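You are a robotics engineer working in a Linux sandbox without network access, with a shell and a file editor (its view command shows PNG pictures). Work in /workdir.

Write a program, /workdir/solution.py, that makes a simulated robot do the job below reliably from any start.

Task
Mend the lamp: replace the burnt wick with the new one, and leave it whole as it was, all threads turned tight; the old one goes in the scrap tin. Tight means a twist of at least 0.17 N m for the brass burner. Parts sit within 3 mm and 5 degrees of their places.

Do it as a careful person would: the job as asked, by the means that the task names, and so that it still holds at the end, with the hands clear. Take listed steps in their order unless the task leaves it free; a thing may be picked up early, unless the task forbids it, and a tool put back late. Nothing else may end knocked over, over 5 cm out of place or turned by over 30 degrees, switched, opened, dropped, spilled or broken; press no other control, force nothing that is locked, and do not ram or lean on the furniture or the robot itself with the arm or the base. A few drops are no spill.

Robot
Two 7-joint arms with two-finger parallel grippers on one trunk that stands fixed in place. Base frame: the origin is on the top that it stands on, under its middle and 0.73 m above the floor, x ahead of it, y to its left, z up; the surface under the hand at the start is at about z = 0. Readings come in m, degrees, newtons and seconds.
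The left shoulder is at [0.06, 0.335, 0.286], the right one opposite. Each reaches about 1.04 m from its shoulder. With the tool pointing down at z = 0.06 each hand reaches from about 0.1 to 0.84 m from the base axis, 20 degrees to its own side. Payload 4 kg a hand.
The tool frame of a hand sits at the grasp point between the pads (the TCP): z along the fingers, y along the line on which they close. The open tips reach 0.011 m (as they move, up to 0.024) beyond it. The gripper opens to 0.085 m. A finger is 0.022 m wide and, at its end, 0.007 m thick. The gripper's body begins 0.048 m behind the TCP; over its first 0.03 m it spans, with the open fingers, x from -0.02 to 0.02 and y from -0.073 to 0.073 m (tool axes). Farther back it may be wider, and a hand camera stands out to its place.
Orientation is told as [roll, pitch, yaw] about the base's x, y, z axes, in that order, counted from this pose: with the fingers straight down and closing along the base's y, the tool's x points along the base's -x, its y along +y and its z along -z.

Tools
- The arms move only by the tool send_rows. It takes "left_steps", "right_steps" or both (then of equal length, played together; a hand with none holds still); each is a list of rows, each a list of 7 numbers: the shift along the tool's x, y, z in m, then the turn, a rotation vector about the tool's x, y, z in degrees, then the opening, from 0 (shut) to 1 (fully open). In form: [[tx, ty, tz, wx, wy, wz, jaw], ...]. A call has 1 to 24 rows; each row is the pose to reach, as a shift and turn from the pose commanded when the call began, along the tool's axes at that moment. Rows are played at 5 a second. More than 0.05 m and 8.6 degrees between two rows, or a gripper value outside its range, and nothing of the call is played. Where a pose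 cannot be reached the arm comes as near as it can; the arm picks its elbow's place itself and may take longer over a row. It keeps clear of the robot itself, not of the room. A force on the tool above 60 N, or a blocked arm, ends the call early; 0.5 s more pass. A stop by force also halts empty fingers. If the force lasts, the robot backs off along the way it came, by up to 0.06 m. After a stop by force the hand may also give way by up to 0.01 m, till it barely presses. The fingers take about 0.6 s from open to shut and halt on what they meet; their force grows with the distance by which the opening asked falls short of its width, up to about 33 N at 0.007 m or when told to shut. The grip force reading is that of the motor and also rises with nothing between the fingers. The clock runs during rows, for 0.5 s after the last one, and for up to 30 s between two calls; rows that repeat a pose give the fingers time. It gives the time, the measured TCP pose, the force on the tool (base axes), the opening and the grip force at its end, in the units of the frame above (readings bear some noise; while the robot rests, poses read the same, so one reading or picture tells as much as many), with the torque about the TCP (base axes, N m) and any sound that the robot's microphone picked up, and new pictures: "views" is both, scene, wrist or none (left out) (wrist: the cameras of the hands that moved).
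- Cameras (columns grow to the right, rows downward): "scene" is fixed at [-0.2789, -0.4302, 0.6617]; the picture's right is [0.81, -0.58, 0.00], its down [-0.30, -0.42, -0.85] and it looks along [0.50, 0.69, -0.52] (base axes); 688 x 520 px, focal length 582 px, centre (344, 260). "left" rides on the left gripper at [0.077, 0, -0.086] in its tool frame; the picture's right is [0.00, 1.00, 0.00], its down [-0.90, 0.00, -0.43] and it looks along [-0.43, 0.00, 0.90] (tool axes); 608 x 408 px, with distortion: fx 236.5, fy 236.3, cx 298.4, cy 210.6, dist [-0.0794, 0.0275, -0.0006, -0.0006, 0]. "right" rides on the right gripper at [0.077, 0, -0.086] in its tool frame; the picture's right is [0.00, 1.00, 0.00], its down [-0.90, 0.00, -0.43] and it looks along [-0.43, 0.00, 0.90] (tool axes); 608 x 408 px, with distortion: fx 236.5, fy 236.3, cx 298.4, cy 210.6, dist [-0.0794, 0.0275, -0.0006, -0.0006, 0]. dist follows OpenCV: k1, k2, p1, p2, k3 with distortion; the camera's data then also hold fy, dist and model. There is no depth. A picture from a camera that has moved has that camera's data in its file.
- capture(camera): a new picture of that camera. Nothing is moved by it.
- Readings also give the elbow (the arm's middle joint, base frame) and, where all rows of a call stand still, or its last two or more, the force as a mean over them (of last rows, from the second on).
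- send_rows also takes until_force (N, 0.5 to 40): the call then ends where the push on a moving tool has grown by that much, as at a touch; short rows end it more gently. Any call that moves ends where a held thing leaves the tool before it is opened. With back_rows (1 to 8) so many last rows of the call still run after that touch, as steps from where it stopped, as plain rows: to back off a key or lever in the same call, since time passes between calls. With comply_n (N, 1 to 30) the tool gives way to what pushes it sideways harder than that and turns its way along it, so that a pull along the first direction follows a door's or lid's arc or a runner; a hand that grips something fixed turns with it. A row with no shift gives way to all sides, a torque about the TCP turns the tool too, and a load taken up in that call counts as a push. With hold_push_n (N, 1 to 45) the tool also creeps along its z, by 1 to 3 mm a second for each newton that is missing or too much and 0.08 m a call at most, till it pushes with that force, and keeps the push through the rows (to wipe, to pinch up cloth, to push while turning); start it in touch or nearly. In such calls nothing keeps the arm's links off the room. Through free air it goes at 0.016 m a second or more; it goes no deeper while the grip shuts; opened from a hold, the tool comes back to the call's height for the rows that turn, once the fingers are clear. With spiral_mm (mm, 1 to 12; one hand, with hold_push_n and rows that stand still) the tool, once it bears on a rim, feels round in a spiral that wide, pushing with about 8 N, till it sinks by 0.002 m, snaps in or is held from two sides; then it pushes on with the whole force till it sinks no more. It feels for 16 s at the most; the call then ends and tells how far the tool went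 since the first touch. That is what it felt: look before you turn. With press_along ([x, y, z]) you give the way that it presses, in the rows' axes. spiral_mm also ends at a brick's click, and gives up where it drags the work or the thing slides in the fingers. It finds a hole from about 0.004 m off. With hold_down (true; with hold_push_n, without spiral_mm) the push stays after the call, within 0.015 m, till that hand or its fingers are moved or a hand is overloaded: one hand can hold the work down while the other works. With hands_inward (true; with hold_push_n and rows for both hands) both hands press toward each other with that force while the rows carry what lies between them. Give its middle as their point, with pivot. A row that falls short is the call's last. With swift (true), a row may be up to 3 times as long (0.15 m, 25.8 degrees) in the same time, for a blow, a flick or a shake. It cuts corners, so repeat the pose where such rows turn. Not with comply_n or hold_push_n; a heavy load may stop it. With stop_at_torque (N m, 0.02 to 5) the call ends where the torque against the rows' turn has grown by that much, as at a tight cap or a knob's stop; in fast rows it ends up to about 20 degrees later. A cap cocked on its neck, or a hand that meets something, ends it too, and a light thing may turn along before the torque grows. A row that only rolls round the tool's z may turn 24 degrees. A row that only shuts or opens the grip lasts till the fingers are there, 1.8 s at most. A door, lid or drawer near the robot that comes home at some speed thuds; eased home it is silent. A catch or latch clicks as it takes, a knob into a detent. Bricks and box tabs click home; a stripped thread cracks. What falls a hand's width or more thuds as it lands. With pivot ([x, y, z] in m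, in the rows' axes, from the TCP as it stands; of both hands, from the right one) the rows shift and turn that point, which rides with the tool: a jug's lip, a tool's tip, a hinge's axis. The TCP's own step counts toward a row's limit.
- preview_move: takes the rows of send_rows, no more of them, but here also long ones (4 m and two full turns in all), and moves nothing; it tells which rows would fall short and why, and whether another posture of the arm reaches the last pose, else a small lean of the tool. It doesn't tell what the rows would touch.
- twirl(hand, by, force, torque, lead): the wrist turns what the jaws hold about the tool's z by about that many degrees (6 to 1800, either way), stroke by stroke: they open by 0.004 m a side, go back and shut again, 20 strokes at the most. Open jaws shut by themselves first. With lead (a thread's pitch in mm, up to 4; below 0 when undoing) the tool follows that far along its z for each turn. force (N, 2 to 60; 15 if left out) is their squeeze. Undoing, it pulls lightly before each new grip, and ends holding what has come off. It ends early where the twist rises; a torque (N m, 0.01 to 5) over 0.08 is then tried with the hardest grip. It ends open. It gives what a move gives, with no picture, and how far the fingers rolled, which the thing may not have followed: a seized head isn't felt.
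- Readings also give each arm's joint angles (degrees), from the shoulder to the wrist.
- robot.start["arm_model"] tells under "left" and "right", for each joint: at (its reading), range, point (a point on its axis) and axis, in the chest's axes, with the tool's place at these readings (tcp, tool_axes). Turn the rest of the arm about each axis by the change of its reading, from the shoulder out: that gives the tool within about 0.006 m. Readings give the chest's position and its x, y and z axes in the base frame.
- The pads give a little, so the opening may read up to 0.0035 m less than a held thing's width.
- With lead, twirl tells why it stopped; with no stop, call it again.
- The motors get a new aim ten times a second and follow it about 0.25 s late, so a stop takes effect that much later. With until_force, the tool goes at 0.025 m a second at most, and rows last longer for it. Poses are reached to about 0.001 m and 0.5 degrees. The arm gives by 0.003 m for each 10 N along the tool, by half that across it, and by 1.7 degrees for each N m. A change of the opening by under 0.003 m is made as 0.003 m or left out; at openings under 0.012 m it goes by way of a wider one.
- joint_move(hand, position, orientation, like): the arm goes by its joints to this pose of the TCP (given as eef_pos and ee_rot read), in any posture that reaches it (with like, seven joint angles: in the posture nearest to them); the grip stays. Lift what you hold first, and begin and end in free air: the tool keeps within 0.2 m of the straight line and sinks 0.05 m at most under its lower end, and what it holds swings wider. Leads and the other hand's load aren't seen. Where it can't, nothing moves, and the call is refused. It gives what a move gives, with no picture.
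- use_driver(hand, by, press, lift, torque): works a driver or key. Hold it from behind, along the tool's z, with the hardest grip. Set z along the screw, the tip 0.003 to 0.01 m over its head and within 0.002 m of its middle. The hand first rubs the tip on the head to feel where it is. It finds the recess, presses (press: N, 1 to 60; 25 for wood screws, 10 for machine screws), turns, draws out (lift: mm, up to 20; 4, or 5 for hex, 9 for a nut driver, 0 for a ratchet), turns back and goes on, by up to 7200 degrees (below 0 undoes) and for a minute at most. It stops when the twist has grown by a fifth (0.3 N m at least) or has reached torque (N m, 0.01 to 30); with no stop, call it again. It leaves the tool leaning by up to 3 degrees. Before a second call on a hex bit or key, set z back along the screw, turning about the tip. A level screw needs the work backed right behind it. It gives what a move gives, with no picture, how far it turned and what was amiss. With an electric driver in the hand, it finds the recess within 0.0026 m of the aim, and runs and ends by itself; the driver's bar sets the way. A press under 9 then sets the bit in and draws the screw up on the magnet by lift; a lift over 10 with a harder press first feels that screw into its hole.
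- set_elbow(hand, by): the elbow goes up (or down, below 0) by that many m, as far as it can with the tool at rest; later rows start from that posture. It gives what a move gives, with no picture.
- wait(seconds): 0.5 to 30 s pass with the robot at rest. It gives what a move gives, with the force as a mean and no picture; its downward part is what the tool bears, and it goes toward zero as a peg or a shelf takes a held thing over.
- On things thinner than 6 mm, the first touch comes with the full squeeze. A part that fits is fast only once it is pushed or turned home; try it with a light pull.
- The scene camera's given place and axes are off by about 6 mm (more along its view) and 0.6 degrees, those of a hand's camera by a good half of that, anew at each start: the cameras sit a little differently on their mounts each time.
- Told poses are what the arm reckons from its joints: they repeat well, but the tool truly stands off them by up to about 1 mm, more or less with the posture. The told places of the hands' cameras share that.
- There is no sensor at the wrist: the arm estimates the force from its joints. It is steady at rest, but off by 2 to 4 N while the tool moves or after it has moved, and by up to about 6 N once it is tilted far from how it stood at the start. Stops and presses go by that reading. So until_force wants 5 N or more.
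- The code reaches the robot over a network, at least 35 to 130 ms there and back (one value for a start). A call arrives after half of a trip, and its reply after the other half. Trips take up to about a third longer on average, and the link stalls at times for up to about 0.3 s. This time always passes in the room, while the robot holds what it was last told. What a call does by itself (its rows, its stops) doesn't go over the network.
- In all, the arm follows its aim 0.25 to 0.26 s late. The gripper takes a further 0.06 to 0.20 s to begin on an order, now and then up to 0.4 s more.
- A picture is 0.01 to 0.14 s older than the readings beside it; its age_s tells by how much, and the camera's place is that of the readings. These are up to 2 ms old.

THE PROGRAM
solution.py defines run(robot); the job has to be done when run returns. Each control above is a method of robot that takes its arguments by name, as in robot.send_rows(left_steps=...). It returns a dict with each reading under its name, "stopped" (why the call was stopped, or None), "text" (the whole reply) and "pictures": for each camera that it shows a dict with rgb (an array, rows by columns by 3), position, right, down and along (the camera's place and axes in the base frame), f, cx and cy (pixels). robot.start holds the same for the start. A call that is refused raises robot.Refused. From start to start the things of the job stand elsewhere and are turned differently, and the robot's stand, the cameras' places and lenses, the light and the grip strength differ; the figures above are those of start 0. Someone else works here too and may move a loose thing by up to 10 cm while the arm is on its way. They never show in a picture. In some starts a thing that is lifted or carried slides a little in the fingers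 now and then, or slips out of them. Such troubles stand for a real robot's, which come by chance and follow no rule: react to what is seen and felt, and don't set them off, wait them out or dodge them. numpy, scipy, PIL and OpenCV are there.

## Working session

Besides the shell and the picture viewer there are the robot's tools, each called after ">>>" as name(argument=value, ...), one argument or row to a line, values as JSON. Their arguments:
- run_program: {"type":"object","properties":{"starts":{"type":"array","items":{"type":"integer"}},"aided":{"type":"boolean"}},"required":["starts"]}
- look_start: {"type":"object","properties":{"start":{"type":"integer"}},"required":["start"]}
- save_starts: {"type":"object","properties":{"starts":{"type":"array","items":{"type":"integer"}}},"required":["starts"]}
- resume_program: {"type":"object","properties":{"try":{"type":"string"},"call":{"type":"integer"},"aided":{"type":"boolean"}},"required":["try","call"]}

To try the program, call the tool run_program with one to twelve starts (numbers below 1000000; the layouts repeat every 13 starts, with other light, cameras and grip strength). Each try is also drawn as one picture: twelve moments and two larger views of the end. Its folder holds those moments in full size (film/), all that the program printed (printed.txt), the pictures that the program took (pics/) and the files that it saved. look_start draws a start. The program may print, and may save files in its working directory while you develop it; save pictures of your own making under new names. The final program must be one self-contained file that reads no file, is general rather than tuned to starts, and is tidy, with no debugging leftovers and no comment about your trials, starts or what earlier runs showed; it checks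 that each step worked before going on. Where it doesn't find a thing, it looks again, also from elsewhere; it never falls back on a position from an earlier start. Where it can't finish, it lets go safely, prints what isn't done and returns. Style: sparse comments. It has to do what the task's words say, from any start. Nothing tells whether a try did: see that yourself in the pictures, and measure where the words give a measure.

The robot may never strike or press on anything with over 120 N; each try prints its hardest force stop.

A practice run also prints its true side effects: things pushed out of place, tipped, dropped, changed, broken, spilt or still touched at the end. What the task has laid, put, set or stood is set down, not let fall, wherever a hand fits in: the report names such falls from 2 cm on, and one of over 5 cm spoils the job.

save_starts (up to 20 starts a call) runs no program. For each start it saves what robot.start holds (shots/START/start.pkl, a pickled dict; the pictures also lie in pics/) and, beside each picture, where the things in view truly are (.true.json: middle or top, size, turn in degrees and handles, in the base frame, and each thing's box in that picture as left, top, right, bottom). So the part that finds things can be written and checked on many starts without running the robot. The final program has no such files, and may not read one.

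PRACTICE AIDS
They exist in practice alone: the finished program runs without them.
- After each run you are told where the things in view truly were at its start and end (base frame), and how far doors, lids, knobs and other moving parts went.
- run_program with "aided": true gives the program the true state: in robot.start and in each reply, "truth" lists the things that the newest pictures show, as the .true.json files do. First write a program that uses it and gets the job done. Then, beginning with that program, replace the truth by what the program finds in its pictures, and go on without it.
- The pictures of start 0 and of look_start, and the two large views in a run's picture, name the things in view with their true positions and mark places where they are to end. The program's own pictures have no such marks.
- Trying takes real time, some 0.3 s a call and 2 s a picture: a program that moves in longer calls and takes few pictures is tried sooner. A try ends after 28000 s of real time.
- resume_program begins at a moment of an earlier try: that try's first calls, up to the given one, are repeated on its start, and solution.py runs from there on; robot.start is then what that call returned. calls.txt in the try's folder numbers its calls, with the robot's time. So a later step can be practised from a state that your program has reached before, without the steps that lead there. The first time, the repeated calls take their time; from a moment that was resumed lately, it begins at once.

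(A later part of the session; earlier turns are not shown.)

```bash
cd /workdir && cat src/h_job.py
```

```text
# ---------------------------------------------------------------- the job

LOOKOUTS = ((((0.22, 0.16, 0.42), 0), ((0.19, 0.14, 0.42), 90), ((0.28, 0.10, 0.42), 150)),
            (((0.33, 0.03, 0.37), 40), ((0.17, -0.08, 0.37), -120), ((0.30, 0.28, 0.37), 110)))
PECKS = [[0 * X, *(turn(angle * Z) @ X * radius for angle in np.arange(count) * 4 * np.pi / count)]
         for radius, count in ((0.0005, 3), (0.0009, 5), (0.0015, 7))]
STROKE, GENTLE = 120, 0.0012


class Job:
    def __init__(self, robot):
        readings = dict(robot.start)
        self.hands = [Hand(robot, side, readings) for side in SIDES]
        self.first_views = [hand.look() for hand in self.hands]
        self.scene = Scene()
        self.hand = None
        self.held = None
        self.regrip = False
        self.failed_tools = []

    # ---- the course of the job

    def left_to_do(self):
        scene = self.scene
        done = [] if OLD_WICK in scene.fitted else scene.fitted
        tasks = [] if scene.scrapped else ["old wick into the tin"]
        tasks += [f"{part.name} onto the lamp" for part in MENDED if part not in done]
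        return tasks if scene.tight and BURNER in scene.fitted else [*tasks, "burner tight"]

    def next_carry(self):
        fitted = self.scene.fitted
        if OLD_WICK in fitted:
            part = self.held.shape if self.held else fitted[-1]
            return part, TIN if part is OLD_WICK else None
        if self.held:
            part = self.held.shape
        else:
            part = OLD_WICK if not self.scene.scrapped else MENDED[len(fitted)]
        if part is OLD_WICK:
            return part, TIN
        return part, LAMP if self.scene.scrapped and part is MENDED[len(fitted)] else None

    def step(self):
        scene = self.scene
        if scene.missing and not self.held:
            self.survey()
        elif scene.fitted == [OLD_WICK, BURNER] and not scene.loose:
            self.unscrew()
        elif scene.fitted == [NEW_WICK, BURNER] and not scene.tight:
            if not self.tighten():
                self.unscrew()
                self.pick(BURNER, LAMP)
        else:
            part, goal = self.next_carry()
            if not self.held:
                if goal is LAMP and not scene.body(part).stands:
                    self.regrip = True
                self.pick(part, None if self.regrip else goal)
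            self.place(None if self.regrip or scene.missing else goal)

    def work(self):
        self.draw_in()
        for _ in range(40):
            if not self.left_to_do():
                return
            try:
                self.step()
            except Trouble as trouble:
                print(f"Trying again: {trouble}")
                self.recover()
        raise GiveUp("too many attempts")

    def recover(self):
        hand = self.hand
        if self.held:
            hand.grip(0)
            if hand.gap > self.held.shape.width / 2:
                self.regrip |= abs(hand.gap - self.held.shape.width) > 0.003
                return
            self.scene.lose(self.held.shape)
        if hand:
            self.failed_tools.append(hand.tool)
            self.let_go()

    def let_go(self):
        self.held, self.regrip = None, False
        self.hand.grip(max(self.hand.gap + 0.015, 0.04))
        self.rise()

    def finish(self):
        """Sets down what is still held and takes the hands away."""
        if self.held:
            with suppress(Trouble, GiveUp):
                self.place(None)
        if self.held:
            self.hand.feel(self.hand.level(0.02))
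        if self.hand:
            self.let_go()
        self.take_turn(None)

    # ---- getting about

    def room(self, hand, without=None):
        other, = (other for other in self.hands if other is not hand)
        rods = [PEDESTALS[hand.side], PEDESTALS[other.side], *MAST, *other.parked_rods]
        return Room(self.scene.posts(without), rods, self.scene.ground)

    def draw_in(self):
        for hand in self.hands:
            shoulder = hand.arm.points[1]
            out = at_height(hand.position - shoulder, 0)
            hand.glide(at_height(shoulder + 0.3 * unit(out), max(hand.position[2], 0.42)))
        for hand in self.hands:
            hand.swing_to(PARKED, *hand.parking)

    def rise(self):
        hand = self.hand
        if hand.position[2] < TRAVEL - 0.01:
            hand.glide(at_height(hand.position, TRAVEL))

    def take_turn(self, hand):
        """One hand works at a time; the other is parked."""
        if self.hand and self.hand is not hand:
            self.rise()
            if not self.swing(PARKED[None], *self.hand.parking):
                raise GiveUp(f"the {self.hand.side} arm cannot get out of the way")
        self.hand = hand

    def swing(self, postures, position, tool):
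        """Goes by the joints to the pose, directly or by way of one in front of the robot."""
        hand, room = self.hand, self.room(self.hand)
        for direct in (True, False):
            if not direct:
                front = np.array([0.3, hand.arm.points[1][1] / 3, 0.42]), upright_tool(np.pi)
                between, _ = hand.arm.postures(front[0][None], front[1][None])
                hand.swing_to(between[np.argmin(np.abs(between[:, 2]))], *front)
            cost = swing_cost(hand.arm, room, hand.joints, postures)
            best = np.argmin(cost + 0.05 * np.abs(postures - hand.joints).max(1))
            if cost[best] < (0.6 if direct else 1.5) and hand.swing_to(postures[best], position, tool):
                return True
        return False

    def travel(self, hand, position, tool, postures=None):
        self.take_turn(hand)
        self.rise()
        if postures is None:
            postures, _ = hand.arm.postures(position[None], tool[None])
        return len(postures) > 0 and self.swing(postures, position, tool)

    def survey(self):
        scene = self.scene
        views, self.first_views = self.first_views, []
        if LAMP not in scene.missing:
            self.look_on_lamp()
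        if OLD_WICK in scene.missing and TIN not in scene.missing:
            self.hover_over(resting(OLD_WICK, scene.tin_floor, Z), look_only=True)
            if scene.shows_in_tin(self.hand.look()):
                scene.scrap()
        for lookouts in LOOKOUTS:
            if not scene.missing:
                return
            for hand in sorted(self.hands, key=lambda hand: hand is not self.hand):
                side = np.sign(hand.arm.points[1][1])
                for position, yaw in lookouts:
                    if self.travel(hand, np.array(position) * (1, side, 1), upright_tool(np.radians(side * yaw))):
                        hand.grip(FULL_GAP)
                        views.append(hand.look())
            scene.take_in(views)
        if scene.missing:
            raise GiveUp("cannot find the " + " or the ".join(thing.name for thing in scene.missing))

    def look_on_lamp(self):
        """A part that has slipped may have dropped onto its seat."""
        scene = self.scene
        worn = [OLD_WICK, BURNER, CHIMNEY] if OLD_WICK in scene.fitted or OLD_WICK in scene.missing else MENDED
        for part in worn[len(scene.fitted):][:1]:
            if part in scene.missing and part not in scene.places:
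                self.hover_over(scene.seat(part), look_only=True)
                view = self.hand.look()
                scene.measure([view], LAMP)
                if scene.on_seat(view, part):
                    scene.forget(part)
                    scene.fitted.append(part)

    # ---- planning

    def ends(self, hand, body, goal):
        """Where the part may go, each with what speaks against it."""
        part = body.shape
        if goal is LAMP:
            return [(self.scene.seat(part), 0.0)]
        if goal is TIN:
            spots, axes = [(self.scene.tin_floor, 0.0)], [Z if body.stands else body.axis]
        else:
            spots, axes = self.scene.free_spots(body, hand.arm.points[1]), [Z] if body.stands else [Z, body.axis]
        return [(resting(part, spot, axis), against) for spot, against in spots for axis in axes]

    def routes(self, hand, body, q, tcps, tools, goal):
        """Carries from these grips: the grip's index, stops, tool axes and cost (inf if blocked) of each."""
        ends = self.ends(hand, body, goal)
        if not ends:
            raise GiveUp("no free place on the table")
        from_lamp = apart(body.foot, self.scene.places[LAMP].foot) < 0.09 and body.foot[2] > 0.1
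        grip, end, stops, axes, against = carries(body, tcps, tools, [e for e, _ in ends], from_lamp, goal)
        against += np.array([cost for _, cost in ends])[end]
        if goal is TIN:  # fingers that hold the wick by its ends would wedge across the tin
            endwise = np.abs(tools[grip, :, 1] @ body.axis) > 0.8
            against[endwise & (np.abs(axes[:, -2, :, 1] @ self.scene.places[TIN].axis) < 0.75)] = np.inf
        room, part = self.room(hand, without=body.shape), body.shape
        foot = ((body.foot - tcps)[:, None] @ tools)[grip, 0]
        lift, q = route_cost(hand.arm, room, q[grip], stops[:, :2], axes[:, :2], part.width)
        cost, q = route_cost(hand.arm, room, q, stops[:, 1:7], axes[:, 1:7], part.width, (foot, part.radius))
        put, _ = route_cost(hand.arm, room, q, stops[:, 6:], axes[:, 6:], part.width + PLAY)
        against[np.max([lift, cost, put], 0) >= BLOCKED] = np.inf
        return grip, stops, axes, lift / 2 + cost + put + against

    def ways_to_hold(self, body, goal, pitches, carry, stroke=0):
        """(cost, hand, joints high above, stops, number of the grip) of ways to take the part, the best first."""
        part, ways = body.shape, []
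        tools, tcps, gaps, against = grips(body, pitches)
        for tool in self.failed_tools:
            against = against + ramp(np.linalg.norm(rotation_between(tool, tools), axis=1), 1.0, 0.3)
        stops = approach(body, tcps, tools)
        against = against + 1.0 * ~in_sight(body.top, stops[:, 1], tools) + 0.2 * ~in_sight(body.top, tcps, tools)
        for hand in self.hands:
            high, index = hand.arm.postures(stops[:, 0], tools)
            if not len(high):
                continue
            axes, room = np.repeat(tools[index][:, None], 3, 1), self.room(hand, without=part)
            worst, low = route_cost(hand.arm, room, high, stops[index], axes, gaps[index] + PLAY)
            if stroke:
                turning = np.stack([tools[index], tools[index] @ turn(np.radians(stroke) * Z)], 1)
                twisting, _ = route_cost(hand.arm, room, low, stops[index][:, [2, 2]], turning, part.width + PLAY)
                worst = np.maximum(worst, twisting)
            cost = worst + against[index] + np.abs(high[:, [2, 6]]) @ (0.1, 0.05) + 0.2 * (hand is not self.hand)
            order = [k for k in np.argsort(cost) if worst[k] < BLOCKED]
            _, firsts = np.unique(index[order], return_index=True)
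            keep = np.array(order, int)[np.sort(firsts)][:24 if goal else 6 if body.stands else 12]
            if carry and len(keep):
                grip, _, _, costs = self.routes(hand, body, low[keep], tcps[index[keep]], tools[index[keep]], goal)
                cost[keep] += [costs[grip == k].min() for k in range(len(keep))]
            ways += [(cost[k], hand, high[k], stops[index[k]], index[k]) for k in keep if np.isfinite(cost[k])]
        return sorted(ways, key=itemgetter(0))

    # ---- taking hold

    def hover_over(self, body, goal=None, stroke=0, look_only=False):
        """Brings a hand just above the part, looking on the way. Gives the number of the grip."""
        scene, part = self.scene, body.shape
        carry = not (look_only or stroke)
        for pitches in ((0,), (0, 14, -14, 27, -27, 40, -40))[:2 if body.stands and not stroke else 1]:
            ways = self.ways_to_hold(body, goal, pitches, carry, stroke)
            if ways and ways[0][0] < CRAMPED:
                break
        if not ways and goal and carry:
            self.regrip = True
            ways = self.ways_to_hold(body, None, pitches, carry)
        tools, _, gaps, _ = grips(body, pitches)
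        for cost, hand, q, stops, grip in ways[:8]:
            tool = tools[grip]
            if self.travel(hand, stops[0], tool, q[None]) and hand.can_follow(stops[1:], [tool, tool]):
                break
        else:
            raise GiveUp(f"no hand reaches the {part.name}")
        hand.grip(gaps[grip] + PLAY)
        view = hand.look()
        if not look_only:
            scene.notice(view)
            scene.take_in([view])
        if cost < CRAMPED:
            hand.move(stops[1], tool)
        elif hand.feel(stops[1], tool, force=10):
            raise Trouble(f"something is in the way to the {part.name}")
        return grip

    def calibrate(self, thing):
        """Turns the hand about its axis to learn where its camera sits."""
        hand = self.hand
        position, tool, views = hand.position, hand.tool, [hand.look()]
        turned = tool @ turn(np.outer(np.radians([65, -65, 100, -100, 35, -35]), Z))
        cost, _ = route_cost(hand.arm, self.room(hand, without=thing), np.tile(hand.joints, (6, 1)),
                             np.tile(position, (6, 2, 1)), np.stack([tool + 0 * turned, turned], 1), hand.gap)
        for axes in turned[cost < 0.6][:2]:
            if in_sight(self.scene.places[thing].top, position, axes) and hand.can_follow([position], [axes]):
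                hand.move(position, axes)
                views.append(hand.look())
                hand.move(position, tool)
        self.scene.measure(views, thing, calibrate=True)

    def grasp(self, part, goal=None, stroke=0):
        scene = self.scene
        thing = LAMP if part in scene.fitted else part
        grip = self.hover_over(scene.body(part), goal, stroke)
        hand, tool = self.hand, self.hand.aim[1]
        if hand.mount.checks < 2 and scene.body(part).stands:
            self.calibrate(thing)
        for _ in range(3):
            view = hand.look()
            scene.measure([view], thing)
            body = scene.body(part)
            tools, tcps, _, _ = grips(body, (0,))
            tool, tcp = (tool, tcps[0]) if body.stands else (tools[grip], tcps[grip])
            hover = approach(body, tcp[None], tool[None])[0, 1]
            far = np.linalg.norm(hover - hand.position) > 0.005
            hand.move(hover, tool)
            if not far:
                break
        if hand.feel(tcp, tool, force=7):
            raise Trouble(f"the fingers did not get round the {part.name}")
        if body.stands and in_sight(body.top, tcp, tool):
            scene.measure([hand.look()], thing)
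        if np.linalg.norm(scene.body(part).middle - body.middle) > 0.003:
            raise Trouble(f"the {part.name} is not between the fingers")
        body, position, tool = scene.body(part), hand.position, hand.tool
        hand.grip(0)
        if not body.stands and hand.gap > part.width / 2:
            return self.as_gripped(body)
        if abs(hand.gap - part.width) > 0.002:
            if thing is LAMP and not scene.on_seat(view, part):
                scene.lose(part)
            raise Trouble(f"a bad grip on the {part.name}")
        return Body(part, (body.foot - position) @ tool * (X + Z), unit(Z @ tool * (X + Z)))

    def as_gripped(self, body):
        """A lying part in the tool's frame, once the fingers have lined it up across or along their way."""
        part, position, tool = body.shape, self.hand.position, self.hand.tool
        axis = body.axis @ tool
        endwise = abs(axis[1]) > 0.8
        hold = part.height / 2 if endwise else (position - body.foot) @ body.axis
        axis = unit(axis * (Y if endwise else X + Z))
        return Body(part, (body.point(hold) - position) @ tool * (X + Z) - hold * axis, axis)

    def pick(self, part, goal):
        scene = self.scene
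        self.held = self.grasp(part, goal)
        hand, start = self.hand, self.hand.aim[0]
        if part not in scene.fitted:
            del scene.places[part]
            return
        scene.fitted.remove(part)
        if hand.feel(start + 0.012 * Z, force=7) or scene.lamp_is_lifted(hand.look(), self.held_body()):
            hand.move(start, step=0.003)
            scene.fitted.append(part)
            self.held, scene.loose = None, scene.loose and part is not BURNER
            raise Trouble(f"the {part.name} does not come off")
        hand.move(hand.level(start[2] + 0.045), step=0.005)

    def take_anew(self, tool):
        """Goes back for the next stroke, to where the burner has got to. Gives how high it stands on its thread."""
        hand, scene = self.hand, self.scene
        hand.glide(hand.aim[0], tool)
        view = hand.look()
        scene.measure([view], LAMP)
        rise = scene.burner_rise(view)
        hand.move(scene.places[LAMP].point(BURNER.seat + BURNER.hold + rise))
        hand.grip(0)
        if abs(hand.gap - BURNER.width) > 0.003:
            raise Trouble("a bad grip on the burner")
        return rise

    def unscrew(self):
        """Each stroke bears down a little, so that the lamp does not turn along."""
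        self.grasp(BURNER, stroke=-STROKE)
        hand, tool, self.scene.tight = self.hand, self.hand.aim[1], False
        for count in range(12):
            rise = self.take_anew(tool) if count else 0.0
            hand.roll(-STROKE, 0.001 if count else 0.0018)
            hand.grip(BURNER.width + PLAY)
            if count >= 6 and rise > 0.0023:
                break
        self.scene.loose, self.scene.turn_left = True, THREAD_TURN

    def tighten(self):
        """Gives whether the burner went home.

        The twist is what the wrist loses when the fingers open. That reading is noisy, so it has to come
        where the thread should end, or three times running.
        """
        self.grasp(BURNER, stroke=STROKE)
        hand, scene, tool = self.hand, self.scene, self.hand.aim[1]
        scene.loose, lowest, felt = False, THREAD_RISE, 0
        for count in range(18):
            if count:
                lowest = min(lowest, self.take_anew(tool))
            start, firm = hand.tool, felt or -20 < scene.turn_left < 6
            sweep = min(scene.turn_left + 4, STROKE - 10) if scene.turn_left > 0 else STROKE - 10
            if firm or hand.roll(sweep, 0.0017, per_row=6 if lowest > 0.001 else 4.8, stop_at_torque=0.3):
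                hand.roll(8, 0.0017 if firm else 0.001, per_row=2)
            scene.turn_left += np.degrees(rotation_between(start, hand.tool)[2])
            twist = hand.read("moment")[2]
            hand.grip(BURNER.width + PLAY)
            felt = felt + 1 if twist - hand.read("moment")[2] > 0.2 else 0
            if felt >= (1 if -40 < scene.turn_left < 3 else 3):
                scene.tight = lowest < 0.0013
                break
        return scene.tight

    # ---- carrying and letting go

    def held_body(self):
        position, tool = self.hand.position, self.hand.tool
        return Body(self.held.shape, position + tool @ self.held.foot, tool @ self.held.axis)

    def check_hold(self):
        """Measures how the part sits in the fingers; one that is not made out is taken to hang from their tips."""
        hand, part, view = self.hand, self.held.shape, self.hand.look()
        if hand.gap < part.width / 2:
            raise Trouble(f"the {part.name} has slipped out")
        position, tool, body = hand.position, hand.tool, self.held_body()
        closing = tool[:, 1]
        if abs(closing @ body.axis) > 0.5:
            return view, body

        def best(tops, axes, aside, along, tilt):
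            across = np.cross(closing, body.axis)
            freedoms = (shift(across, aside), shift(body.axis, along), swing(closing, tilt),
                        shift(closing, 0.0003), swing(across, 0.003))
            starts = [Body(part, top - part.height * axis, axis) for top in tops for axis in axes]
            return best_fit([view], starts, freedoms, (), (4, 3, 2, 2) if along < 0.001 else (8, 6, 4, 3, 2, 2))

        steady, support = best([body.top], [body.axis], 0.001, 0.0003, 0.004)
        slides = np.linspace(-0.014, part.height - part.hold + 0.012, 9) - (body.top - position) @ body.axis
        tops = body.top + np.outer([*slides, 0], body.axis)
        slid, share = best(tops, [body.axis], 0.0005, 0.004, 0.004)
        if max(support, share) < 0.55:
            loose, _ = best(tops, [body.axis], 0.01, 0.004, 0.04)
            axes = turn(np.outer(np.linspace(-0.4, 0.4, 17), closing)) @ body.axis
            swung, better = best([loose.top], axes, 0.01, 0.004, 0.04)
            slid, share = (swung, better) if better > share + 0.1 else (slid, share)
        if share > max(support + 0.12, part.enough):
            steady = body = slid
        elif support < part.enough:
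            steady = body = replace(body, foot=body.foot + slides[0] * body.axis)
        self.held = Body(part, (body.foot - position) @ tool, body.axis @ tool)
        self.regrip |= part is not OLD_WICK and (position - body.foot) @ body.axis > part.hold + 0.01
        return view, steady

    def place(self, goal):
        hand, scene = self.hand, self.scene
        body = self.held_body()
        part = body.shape
        _, stops, axes, cost = self.routes(hand, body, hand.joints[None], hand.position[None], hand.tool[None], goal)
        for best in np.argsort(cost)[:8]:
            if np.isfinite(cost[best]) and hand.can_follow(stops[best, 1:], axes[best, 1:]):
                break
        else:
            if goal is None:
                raise GiveUp(f"nowhere to take the {part.name}")
            self.regrip = True
            raise Trouble(f"no way to the {goal.name}")
        stops, axes = stops[best], axes[best]
        sunk = 0 * Z
        for _ in range(3):
            hand.move(stops[1] + sunk, axes[1], 0.02)
            expected = self.held_body()
            view, body = self.check_hold()
            if body.foot[2] > expected.foot[2] - 0.004:
                break
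            sunk = sunk + (expected.foot[2] - body.foot[2]) * Z
        if goal and self.regrip:
            raise Trouble(f"the {part.name} has slid in the fingers")
        if goal:
            scene.notice(view)
        for position, tool in zip(stops[2:6], axes[2:6]):
            hand.move(position + sunk, tool, 0.02)
        if goal is LAMP:
            self.fit_on(part)
        else:
            self.set_down(part, goal)
        self.regrip, self.failed_tools = False, []

    def right_held(self):
        """Measures the held part and turns it upright. Gives the picture and the part."""
        hand = self.hand
        for _ in range(3):
            view, body = self.check_hold()
            if not body.stands or body.axis[2] > np.cos(0.012):
                break
            hand.move(hand.position, righting(body.axis) @ hand.tool)
        return view, body

    def set_down(self, part, goal):
        hand, scene = self.hand, self.scene
        view, body = self.right_held()
        target = at_height(body.middle, 0)
        if goal is TIN:
            scene.measure([view], TIN, others=[body])
            target = scene.tin_floor
        elif not scene.missing:
            scene.notice(view)
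        tcp = hand.position + resting(part, target, body.axis).middle - body.middle
        hand.move(at_height(tcp, max(hand.position[2], tcp[2] + 0.03)), step=0.02)
        touched = hand.feel(tcp + 0.005 * Z) or hand.feel(at_height(tcp, max(tcp[2] - 0.055, 0.01)), step=GENTLE)
        if not touched or hand.position[2] > tcp[2] + 0.008:
            scene.bumps.append((*target[:2], 0.0, 0.0))
            hand.move(hand.position + 0.035 * Z, step=0.02)
            raise Trouble(f"the {part.name} did not come to rest")
        if not body.stands:
            scene.bumps.append((*target[:2], 0.0, 0.0))
        scene.places[part] = resting(part, at_height(self.held_body().middle, 0), body.axis)
        self.release(0.012)
        view = hand.look()
        if goal is TIN and scene.shows_in_tin(view):
            scene.scrap()
        else:
            scene.measure([view], part)

    def release(self, play):
        hand, body = self.hand, self.held_body()
        self.held = None
        hand.grip(hand.gap + play)
        hand.glide(approach(body, hand.position[None], hand.tool[None])[0, 1], step=0.02)

    def fit_on(self, part):
        """Lowers the held part onto the lamp; where it meets a rim, it lifts and tries beside, then looks again."""
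        hand, scene = self.hand, self.scene
        lookout = hand.aim[0]
        for pecks in PECKS:
            view, body = self.right_held()
            if self.regrip:
                raise Trouble(f"the {part.name} has slid in the fingers")
            scene.measure([view], LAMP, others=[body])
            seat, tool, start = scene.seat(part), hand.tool, hand.position
            guide = scene.on_seat(view, NEW_WICK) if part is BURNER else None
            mouth = guide.top if guide else scene.places[LAMP].point(part.meets)
            entry = at_height(mouth, part.meets) + start - body.foot
            home = seat.foot + start - body.foot
            way = (home - entry) / (entry[2] - home[2])
            clear = start[2] + max(OVER_LAMP - 0.005 - body.foot[2], 0)
            hand.move(at_height(entry, clear), tool, 0.02)
            above = entry[2] + 0.004
            for peck in pecks:
                hand.feel(home + peck - way * (above - home[2]), tool)
                hand.feel(home + peck + way * 0.008, tool, step=GENTLE)
                if hand.position[2] < home[2] + 0.003:
                    return self.leave_on(part)
                above = hand.position[2] + 0.004
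                hand.move(hand.level(above), step=0.005)
            hand.move(hand.level(clear), step=0.005)
            hand.move(at_height(lookout, clear), step=0.02)
        self.regrip = True
        raise Trouble(f"the {part.name} does not go on")

    def leave_on(self, part):
        scene = self.scene
        scene.fitted.append(part)
        self.release(PLAY)
        view = self.hand.look()
        scene.measure([view], LAMP)
        if not scene.on_seat(view, part):
            scene.lose(part)
            raise Trouble(f"the {part.name} is not seen on its seat")


def run(robot):
    job = Job(robot)
    for stage in (job.work, job.finish):
        try:
            stage()
        except Exception as reason:  # whatever went wrong, the hands are still put away
            print(f"Stopping: {reason}")
    left = job.left_to_do()
    print("Not done: " + ", ".join(left) if left else "The lamp is mended.")
```

```bash
cd /workdir && cat src/f_hands.py && cat dev/ed.py
```

```text
# ---------------------------------------------------------------- the robot's controls

class Hand:
    """One arm with its gripper and camera. readings is shared between the two; aim is the pose last commanded."""

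    def __init__(self, robot, side, readings):
        self.robot, self.side, self.readings = robot, side, readings
        self.arm = Kinematics(readings["arm_model"][side], np.array(readings["chest position"]),
                              np.array(readings["chest axes"]))
        self.aim, self.opening = (self.position, self.tool), 1.0
        self.mount = Mount(self.picture(), *self.aim)
        (joints,), _, (tcp,), (tool,) = self.arm.chain(PARKED[None])
        self.parking = tcp, tool
        self.parked_rods = [(joints[1], joints[3], 0.06), (joints[3], joints[5], 0.055), (joints[5], tcp, 0.075)]

    def read(self, name):
        return np.array(self.readings[f"{self.side}_{name}"], float)

    @property
    def position(self):
        return self.read("eef_pos")

    @property
    def tool(self):
        return Rotation.from_euler("xyz", self.read("ee_rot"), degrees=True).as_matrix() @ DOWN

    @property
    def joints(self):
        return np.radians(self.read("joint angles"))

    @property
    def gap(self):
        return float(self.read("finger_gap"))

    def call(self, control, **arguments):
        """Gives why the call was stopped, or an empty text."""
        reply = getattr(self.robot, control)(**arguments)
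        self.readings.update(reply)
        return reply["stopped"] or ""

    def row(self, position, tool):
        start, axes = self.aim
        steps = np.concatenate([(position - start) @ axes, np.degrees(rotation_between(axes, tool) @ axes)])
        return np.append(steps, self.opening)

    def play(self, rows, **options):
        (start, axes), rows = self.aim, np.array(rows)
        stopped = self.call("send_rows", **{f"{self.side}_steps": rows.tolist()}, **options)
        self.aim = start + axes @ rows[-1, :3], axes @ turn(np.radians(rows[-1, 3:6]))
        if stopped or np.linalg.norm(self.aim[0] - self.position) > 0.005:
            self.aim = self.position, self.tool
        return stopped

    def glide(self, position, tool=None, step=0.04, **options):
        """Goes straight to the pose. Gives why it was stopped, or an empty text."""
        tool = self.aim[1] if tool is None else tool
        for _ in range(4):
            row = self.row(position, tool)
            count = int(max(np.linalg.norm(row[:3]) / step, np.linalg.norm(row[3:6]) / 8)) + 1
            rows = [np.append(row[:6] * k / count, self.opening) for k in range(1, min(count, 24) + 1)]
            stopped = self.play(rows, **options)
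            if stopped or count <= 24:
                break
        return stopped

    def move(self, position, tool=None, step=0.04):
        stopped = self.glide(position, tool, step)
        if stopped:
            raise Trouble(stopped)
        if np.linalg.norm(self.position - position) > 0.006:
            raise Trouble(f"the {self.side} hand fell short")

    def feel(self, position, tool=None, force=6, step=0.004):
        """Goes slowly toward the pose till it meets something. Gives whether it did."""
        return self.touched(self.glide(position, tool, step, until_force=force))

    def level(self, z):
        """The commanded place, at another height."""
        return at_height(self.aim[0], z)

    def roll(self, degrees, deeper=0.0, per_row=10, **options):
        """Turns about the tool's axis. Gives whether a rising twist stopped it."""
        count = int(np.ceil(abs(degrees) / per_row))
        rows = [[0, 0, deeper, 0, 0, degrees * k / count, self.opening] for k in range(count + 1)]
        return self.touched(self.play(rows, **options))

    @staticmethod
    def touched(stopped):
        if stopped and "asked" not in stopped:
            raise Trouble(stopped)
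        return bool(stopped)

    def grip(self, gap):
        self.opening = float(np.clip(gap / FULL_GAP, 0, 1))
        self.play([[0, 0, 0, 0, 0, 0, self.opening]])

    def can_follow(self, positions, tools):
        rows = [self.row(position, tool).tolist() for position, tool in zip(positions, tools)]
        try:
            return "fall short" not in self.robot.preview_move(**{f"{self.side}_steps": rows})["text"]
        except self.robot.Refused:
            return False

    def swing_to(self, q, position, tool):
        orientation = Rotation.from_matrix(tool @ DOWN).as_euler("xyz", degrees=True)
        try:
            stopped = self.call("joint_move", hand=self.side, position=position.tolist(),
                                orientation=orientation.tolist(), like=np.degrees(q).tolist())
        except self.robot.Refused:
            return False
        self.aim = (position, tool) if np.linalg.norm(position - self.position) < 0.002 else (self.position, self.tool)
        if stopped:
            raise Trouble(stopped)
        return True

    def picture(self):
        return self.robot.capture(camera=self.side)["pictures"][self.side]

    def look(self):
        return View(self.picture(), self.position, self.tool, self.gap, self.mount)
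def sub(p,a,b,end=None):
    p='/workdir/'+p; s=open(p).read()
    if end is None:
        assert s.count(a)==1,(p,a,s.count(a)); s=s.replace(a,b)
    else:
        i=s.index(a); j=s.index(end,i); s=s[:i]+b+s[j:]
    open(p,'w').write(s)
A,B,C,D,E,F,G,H=('src/'+x+'.py' for x in 'a_head b_shapes c_view d_find e_plan f_hands g_scene h_job'.split())
```

```bash
cd /workdir && cat dev/sec.py && cat dev/trace.py && cat dev/un.py && grep -n "burner_rise\|lamp_is_lifted\|def on_seat" -A16 src/g_scene.py | sed -n 1,90p
```

```text
import sys,re
# python3 dev/sec.py RUN 'start regex' nlines [which]
L=[l.rstrip() for l in open(f'/workdir/runs/{sys.argv[1]}/trace.txt') if 'capture' not in l and not l.rstrip().endswith(' ok')]
idx=[i for i,l in enumerate(L) if re.search(sys.argv[2],l)]
if len(sys.argv)>4: idx=[idx[int(sys.argv[4])]]
n=int(sys.argv[3])
for i in idx:
    for l in (L[i:i+n] if n>0 else L[max(i+n,0):i+1]):
        l=re.sub(r' M \[[^\]]*\]','',l).replace('send_ ','').replace("{'until_force': ",'{').replace('0.','.').replace(', ',' ')
        l=re.sub(r'\((left|right) hand\): ','',l); print(re.sub(' +',' ',l)[:170])
    print('--')
# ---- dev logging only
import pickle as _pk, time as _tm, traceback as _tb, functools as _ft
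_T = {"n": 0, "pic": {}, "views": [], "fits": [], "truth": [], "out": None, "clock": 0, "job": None, "replies": [], "states": []}
def _say(*a):
    _T["out"].write(" ".join(str(x) for x in a) + "\n"); _T["out"].flush()
def _r(v, n=4): return np.round(np.array(v, float), n).tolist()
def _b(b): return f"{b.shape.name}@{_r(b.foot)} ax{_r(b.axis,3)}" if isinstance(b, Body) else getattr(b, "name", b)
class _Proxy:
    def __init__(s, robot): s._r = robot; s.start = robot.start; s.Refused = robot.Refused
    def __getattr__(s, name):
        f = getattr(s._r, name)
        def call(**k):
            _T["n"] += 1
            side = k.get("hand") or k.get("camera") or ("left" if "left_steps" in k else "right")
            try: r = f(**k)
            except s.Refused as e:
                _say(f"  [{_T['n']}] {name} {side} REFUSED {e}"); raise
            for c, p in (r.get("pictures") or {}).items(): _T["pic"][id(p)] = (f"{_T['n']:03d}_{c}", p)
            if "truth" in r and r.get("pictures"): _T["truth"].append((_T["n"], r["truth"]))
            _T["replies"].append((_T["n"], name, k, {a: b for a, b in r.items() if a not in ("pictures", "arm_model")}))
            if name == "capture": _say(f"  [{_T['n']}] capture {side}")
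            elif name == "preview_move": _say(f"  [{_T['n']}] preview {side}", r["text"][:300].replace("\n", " | ") if "fall short" in r["text"] else "ok")
            else:
                _T["clock"] = r.get("clock", 0); rows = k.get(side + "_steps")
                o = {a: b for a, b in k.items() if not a.endswith("_steps") and a not in ("hand", "like", "position", "orientation")}
                _say(f"  [{_T['n']}] {_T['clock']:.0f}s {name[:5]} {side[0]}", f"n{len(rows)}" if rows else "", o or "", _r(r[side + "_eef_pos"]), _r(r[side + "_ee_rot"], 1), "F", _r(r[side + "_wrist_force"], 1), "M", _r(r[side + "_moment"], 2), "gap", r[side + "_finger_gap"],
                     ("STOP " + r["stopped"].replace("the force on the tool changed by as much as was asked", "touch").replace("; the commanded pose is now the measured one", "").replace("stopped in ", "")) if r["stopped"] else "", " ".join(l for l in r["text"].split("\n") if "sound" in l.lower() or "rolled" in l.lower() or "heard" in l.lower()))
            return r
        return call
_vi = View.__init__
def _vinit(self, picture, p, t, gap, mount):
    _vi(self, picture, p, t, gap, mount)
    self.tag = _T["pic"].pop(id(picture), ("?",))[0]
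    _T["views"].append(dict(tag=self.tag, tcp=p, tool=t, gap=gap, offset=mount.offset.copy(), place=mount.place, axes=mount.axes))
View.__init__ = _vinit
_fit = fit
def fit(views, body, freedoms=STANDING, others=(), reaches=(8, 8, 6, 4, 3, 2, 2), calibrate=False):
    b, s = _fit(views, body, freedoms, others, reaches, calibrate)
    if tuple(reaches) in ((8, 8, 6, 4, 3, 2, 2), (4, 3, 2, 2)): _say("    fit", [v.tag for v in views], _b(b), "moved", _r((b.middle - body.middle) * 1000, 1), f"sup {s:.2f}", ("mount " + str(_r(views[0].mount.offset * 1000, 1))) if calibrate else "")
    j = _T["job"]
    _T["fits"].append(dict(tags=[v.tag for v in views], name=body.shape.name, fitted=[p.name for p in j.scene.fitted], start=(body.foot, body.axis), end=(b.foot, b.axis), support=s, offset=views[0].mount.offset.copy(),
                           others=[(o.shape.name, o.foot, o.axis) for o in others], held=j.held is not None and j.held.shape is body.shape, freedoms=np.array(freedoms), reaches=reaches))
    return b, s
_find = find
def find(views, ground, shape, avoid, near=None, lying=False):
    s, b = _find(views, ground, shape, avoid, near, lying)
    _say("    find", len(views), _b(b), f"score {s:.2f}", "near" if near is not None else "", "lying" if lying else "")
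    return s, b
def _wrap(cls, name):
    f = getattr(cls, name)
    @_ft.wraps(f)
    def g(self, *a, **k):
        t = _tm.process_time()
        if name not in ("refine", "check_hold"): _say(f"> {name}", *[_b(x) for x in a if isinstance(x, (Body, Shape))], f"t={_T['clock']:.0f}")
        r = f(self, *a, **k)
        if name == "ways_to_hold": _say("    ways", [(round(float(w[0]), 2), w[1].side[0]) for w in r[:5]], f"cpu {_tm.process_time()-t:.1f}")
        elif name == "refine": _say("    -> refine", _b(r[0]), f"sup {r[1]:.2f}") if not r[0].stands else 0
        elif name == "check_hold": _say("    -> hold", r[0].tag, _b(r[1]), "tcp at", round(float((self.hand.position - r[1].foot) @ r[1].axis), 4), "best", round(max(f["support"] for f in _T["fits"][-25:]), 2), "regrip" if self.regrip else "")
        elif isinstance(r, (bool, np.bool_, float)) or name == "on_seat": _say("    ->", name, round(r, 4) if isinstance(r, float) else bool(r))
        return r
    setattr(cls, name, g)
for _n in "survey pick place grasp tighten unscrew fit_on set_down recover finish look_on_lamp calibrate ways_to_hold check_hold".split():
    if hasattr(Job, _n): _wrap(Job, _n)
for _n in "on_seat burner_rise shows_in_tin lamp_is_lifted refine".split():
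    if hasattr(Scene, _n): _wrap(Scene, _n)
_ti = Trouble.__init__
def _tinit(self, *a): _ti(self, *a); _say("!! Trouble", *a)
Trouble.__init__ = _tinit
_ji = Job.__init__
def _jinit(self, *a): _T["job"] = self; _ji(self, *a)
Job.__init__ = _jinit
_step = Job.step
def _jstep(self):
    s = self.scene; g = s.ground; B = lambda b: b and (b.shape.name, b.foot, b.axis)
    _T["states"].append(dict(n=_T["n"], places=[B(b) for b in s.places.values()], missing=[x.name for x in s.missing], fitted=[x.name for x in s.fitted], flags={k: v for k, v in vars(s).items() if isinstance(v, (bool, np.bool_, float))},
        ground={k: np.packbits(getattr(g, k)) for k in ("empty", "covered", "top")}, held=B(self.held), regrip=self.regrip, hand=self.hand and self.hand.side,
        hands=[dict(aim=h.aim, opening=h.opening, mount=dict(vars(h.mount))) for h in self.hands], readings={k: v for k, v in self.hands[0].readings.items() if k not in ("pictures", "truth")}))
    _step(self)
Job.step = _jstep
_run = run
def run(robot):
    _T["out"] = open("trace.txt", "w")
    for c, p in robot.start.get("pictures", {}).items(): _T["pic"][id(p)] = (f"000_{c}", p)
    if "truth" in robot.start: _T["truth"].append((0, robot.start["truth"]))
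    try: globals().get("dev_run", _run)(_Proxy(robot))
    except Exception:
        _say(_tb.format_exc()); print(_tb.format_exc()[-600:])
    finally:
        _pk.dump({k: _T[k] for k in ("views", "fits", "truth", "replies", "states")}, open("log.pkl", "wb"))
        print(f"clock {_T['clock']:.0f} calls {_T['n']} cpu {_tm.process_time():.0f}")
import pickle,sys,re,numpy as np
for d in sys.argv[1:]:
    d='runs/'+d; L=open(d+'/trace.txt').read(); part=L[L.rindex('\n> unscrew'):]; part=part[:part.index('\n> pick')]
    ns=[int(x) for x in re.findall(r'\[(\d+)\] \d+s',part)]; G=pickle.load(open(d+'/log.pkl','rb'))
    R={n:(k,r) for n,name,k,r in G['replies']}; prev=None; print(d); line=''
    TR=[(n,o['brass burner']['yaw'],o['oil lamp base']['yaw'],o['brass burner']['centre'][2]) for n,t in G['truth'] for o in [{x['name']:x for x in t}] if 'brass burner' in o and 'oil lamp base' in o]
    for n in ns:
        k,r=R[n]; side='left' if 'left_steps' in k else 'right' if 'right_steps' in k else None
        if not side: continue
        rows=np.array(k[side+'_steps']); yaw=r[side+'_ee_rot'][2]; mz=r[side+'_moment'][2]; f=r[side+'_wrist_force']
        if prev and (rows[-1,6]==0 or prev[2]==0):
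            what='shut' if prev[2] else 'open' if rows[-1,6] else f'roll{(yaw-prev[0]+90)%360-90:.0f}'+('!' if r['stopped'] else '')
            line+=f" {what} z{r[side+'_eef_pos'][2]*1000:.1f} M{mz:.2f} F({f[0]:.0f},{f[1]:.0f},{f[2]:.1f}) g{r[side+'_finger_gap']*1000:.1f}"+(f" {r[side+'_grasp_force']}N" if what=='shut' else '')+';'
            if what=='open': print(line,[x[1:] for x in TR if x[0]>n][:1]); line=''
        prev=(yaw,mz,rows[-1,6])
    print(re.findall(r'-> burner_rise (\S+)',part))
117:    def lamp_is_lifted(self, view, held):
118-        standing = replace(self.places[LAMP], shape=stacked(self.fitted))
119-        lamp, _ = fit([view], standing, (*STANDING, shift(Z, 0.01)), [held])
120-        return lamp.foot[2] > 0.005
121-
122:    def on_seat(self, view, part):
123-        """Where the part sits on the lamp, or None if it is not seen there."""
124-        others = [self.seat(other) for other in self.fitted if other is not part]
125-        freedoms = (shift(X, 0.001), shift(Y, 0.001), shift(Z, 0.0005), swing(X, 0.02), swing(Y, 0.02))
126-        body, support = fit([view], self.seat(part), freedoms, others, reaches=(4, 3, 2, 2))
127-        placed = np.linalg.norm(body.foot - self.seat(part).foot) < 0.003 and body.axis[2] > np.cos(0.07)
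128-        return body if placed and support > 0.39 else None
129-
130:    def burner_rise(self, view):
131-        """How far the burner stands above the end of its thread."""
132-        lamp, freedoms = self.places[LAMP], (shift(X, 0.0001), shift(Y, 0.0001), shift(Z, 0.002))
133-        starts = [Body(BURNER, lamp.point(BURNER.seat + rise), lamp.axis) for rise in np.arange(7) * 0.0015]
134-        body, _ = best_fit([view], starts, freedoms, [self.seat(self.fitted[0])], reaches=(3, 2, 2))
135-        return max(body.foot[2] - starts[0].foot[2], 0.0)
136-
137-    def shows_in_tin(self, view):
138-        """Whether the old wick's black end is seen against the tin's floor."""
139-        floor = at_height(self.places[TIN].middle, 0) + grid((-0.03, -0.03, 0.01), (0.03, 0.03, 0.045), 0.005)
140-        uv = view.project(floor)
141-        return np.mean(view.shows(uv) * sample(view.colours["dark"], uv)) > 0.02
142-
143-    def free_spots(self, body, shoulder):
144-        """Some places on the table to set the part, each with what speaks against it."""
145-        part = body.shape
146-        points = grid((0.0, -0.42, 0.0), (0.4, 0.42, 0.0), 0.015).reshape(-1, 3)
```

```bash
cd /workdir; ls runs | tail -15
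```

```text
025_start74
025_start75
025_start76
026_start68
026_start77
026_start78
026_start79
026_start80
026_start81
026_start82
026_start83
026_start84
026_start85
026_start86
026_start87
```

```bash
cd /workdir && grep -n "^>\|^!!" runs/026_start84/trace.txt | grep -v "ways_to\|on_seat\|burner_rise\|refine" | head -40; python3 dev/sec.py 026_start84 'Trouble the brass burner does not come off' -14 0
```

```text
9:> survey t=20
33:> pick chimney t=60
34:> grasp chimney t=60
44:> calibrate lamp t=85
64:> lamp_is_lifted chimney@[0.0186, -0.1503, 0.1398] ax[0.001, 0.002, 1.0] t=105
68:> place t=107
78:> set_down chimney t=115
89:> unscrew t=122
90:> grasp burner t=122
100:> calibrate lamp t=139
174:> pick burner t=225
175:> grasp burner t=225
189:> calibrate lamp t=260
209:!! Trouble the burner does not come off
210:> recover t=282
213:> unscrew t=285
214:> grasp burner t=285
286:> pick burner t=376
287:> grasp burner t=376
301:> calibrate lamp t=414
321:> lamp_is_lifted burner@[0.0187, -0.1507, 0.1271] ax[-0.004, 0.0, 1.0] t=434
325:> place t=436
335:!! Trouble stopped in row 5 (right hand): the held thing left the tool; the commanded pose is now the measured one
336:> recover t=445
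340:> survey t=449
341:> look_on_lamp t=449
401:> finish t=577Traceback (most recent call last):
  File "/workdir/dev/sec.py", line 5, in <module>
    if len(sys.argv)>4: idx=[idx[int(sys.argv[4])]]
                             ~~~^^^^^^^^^^^^^^^^^^
IndexError: list index out of range
```

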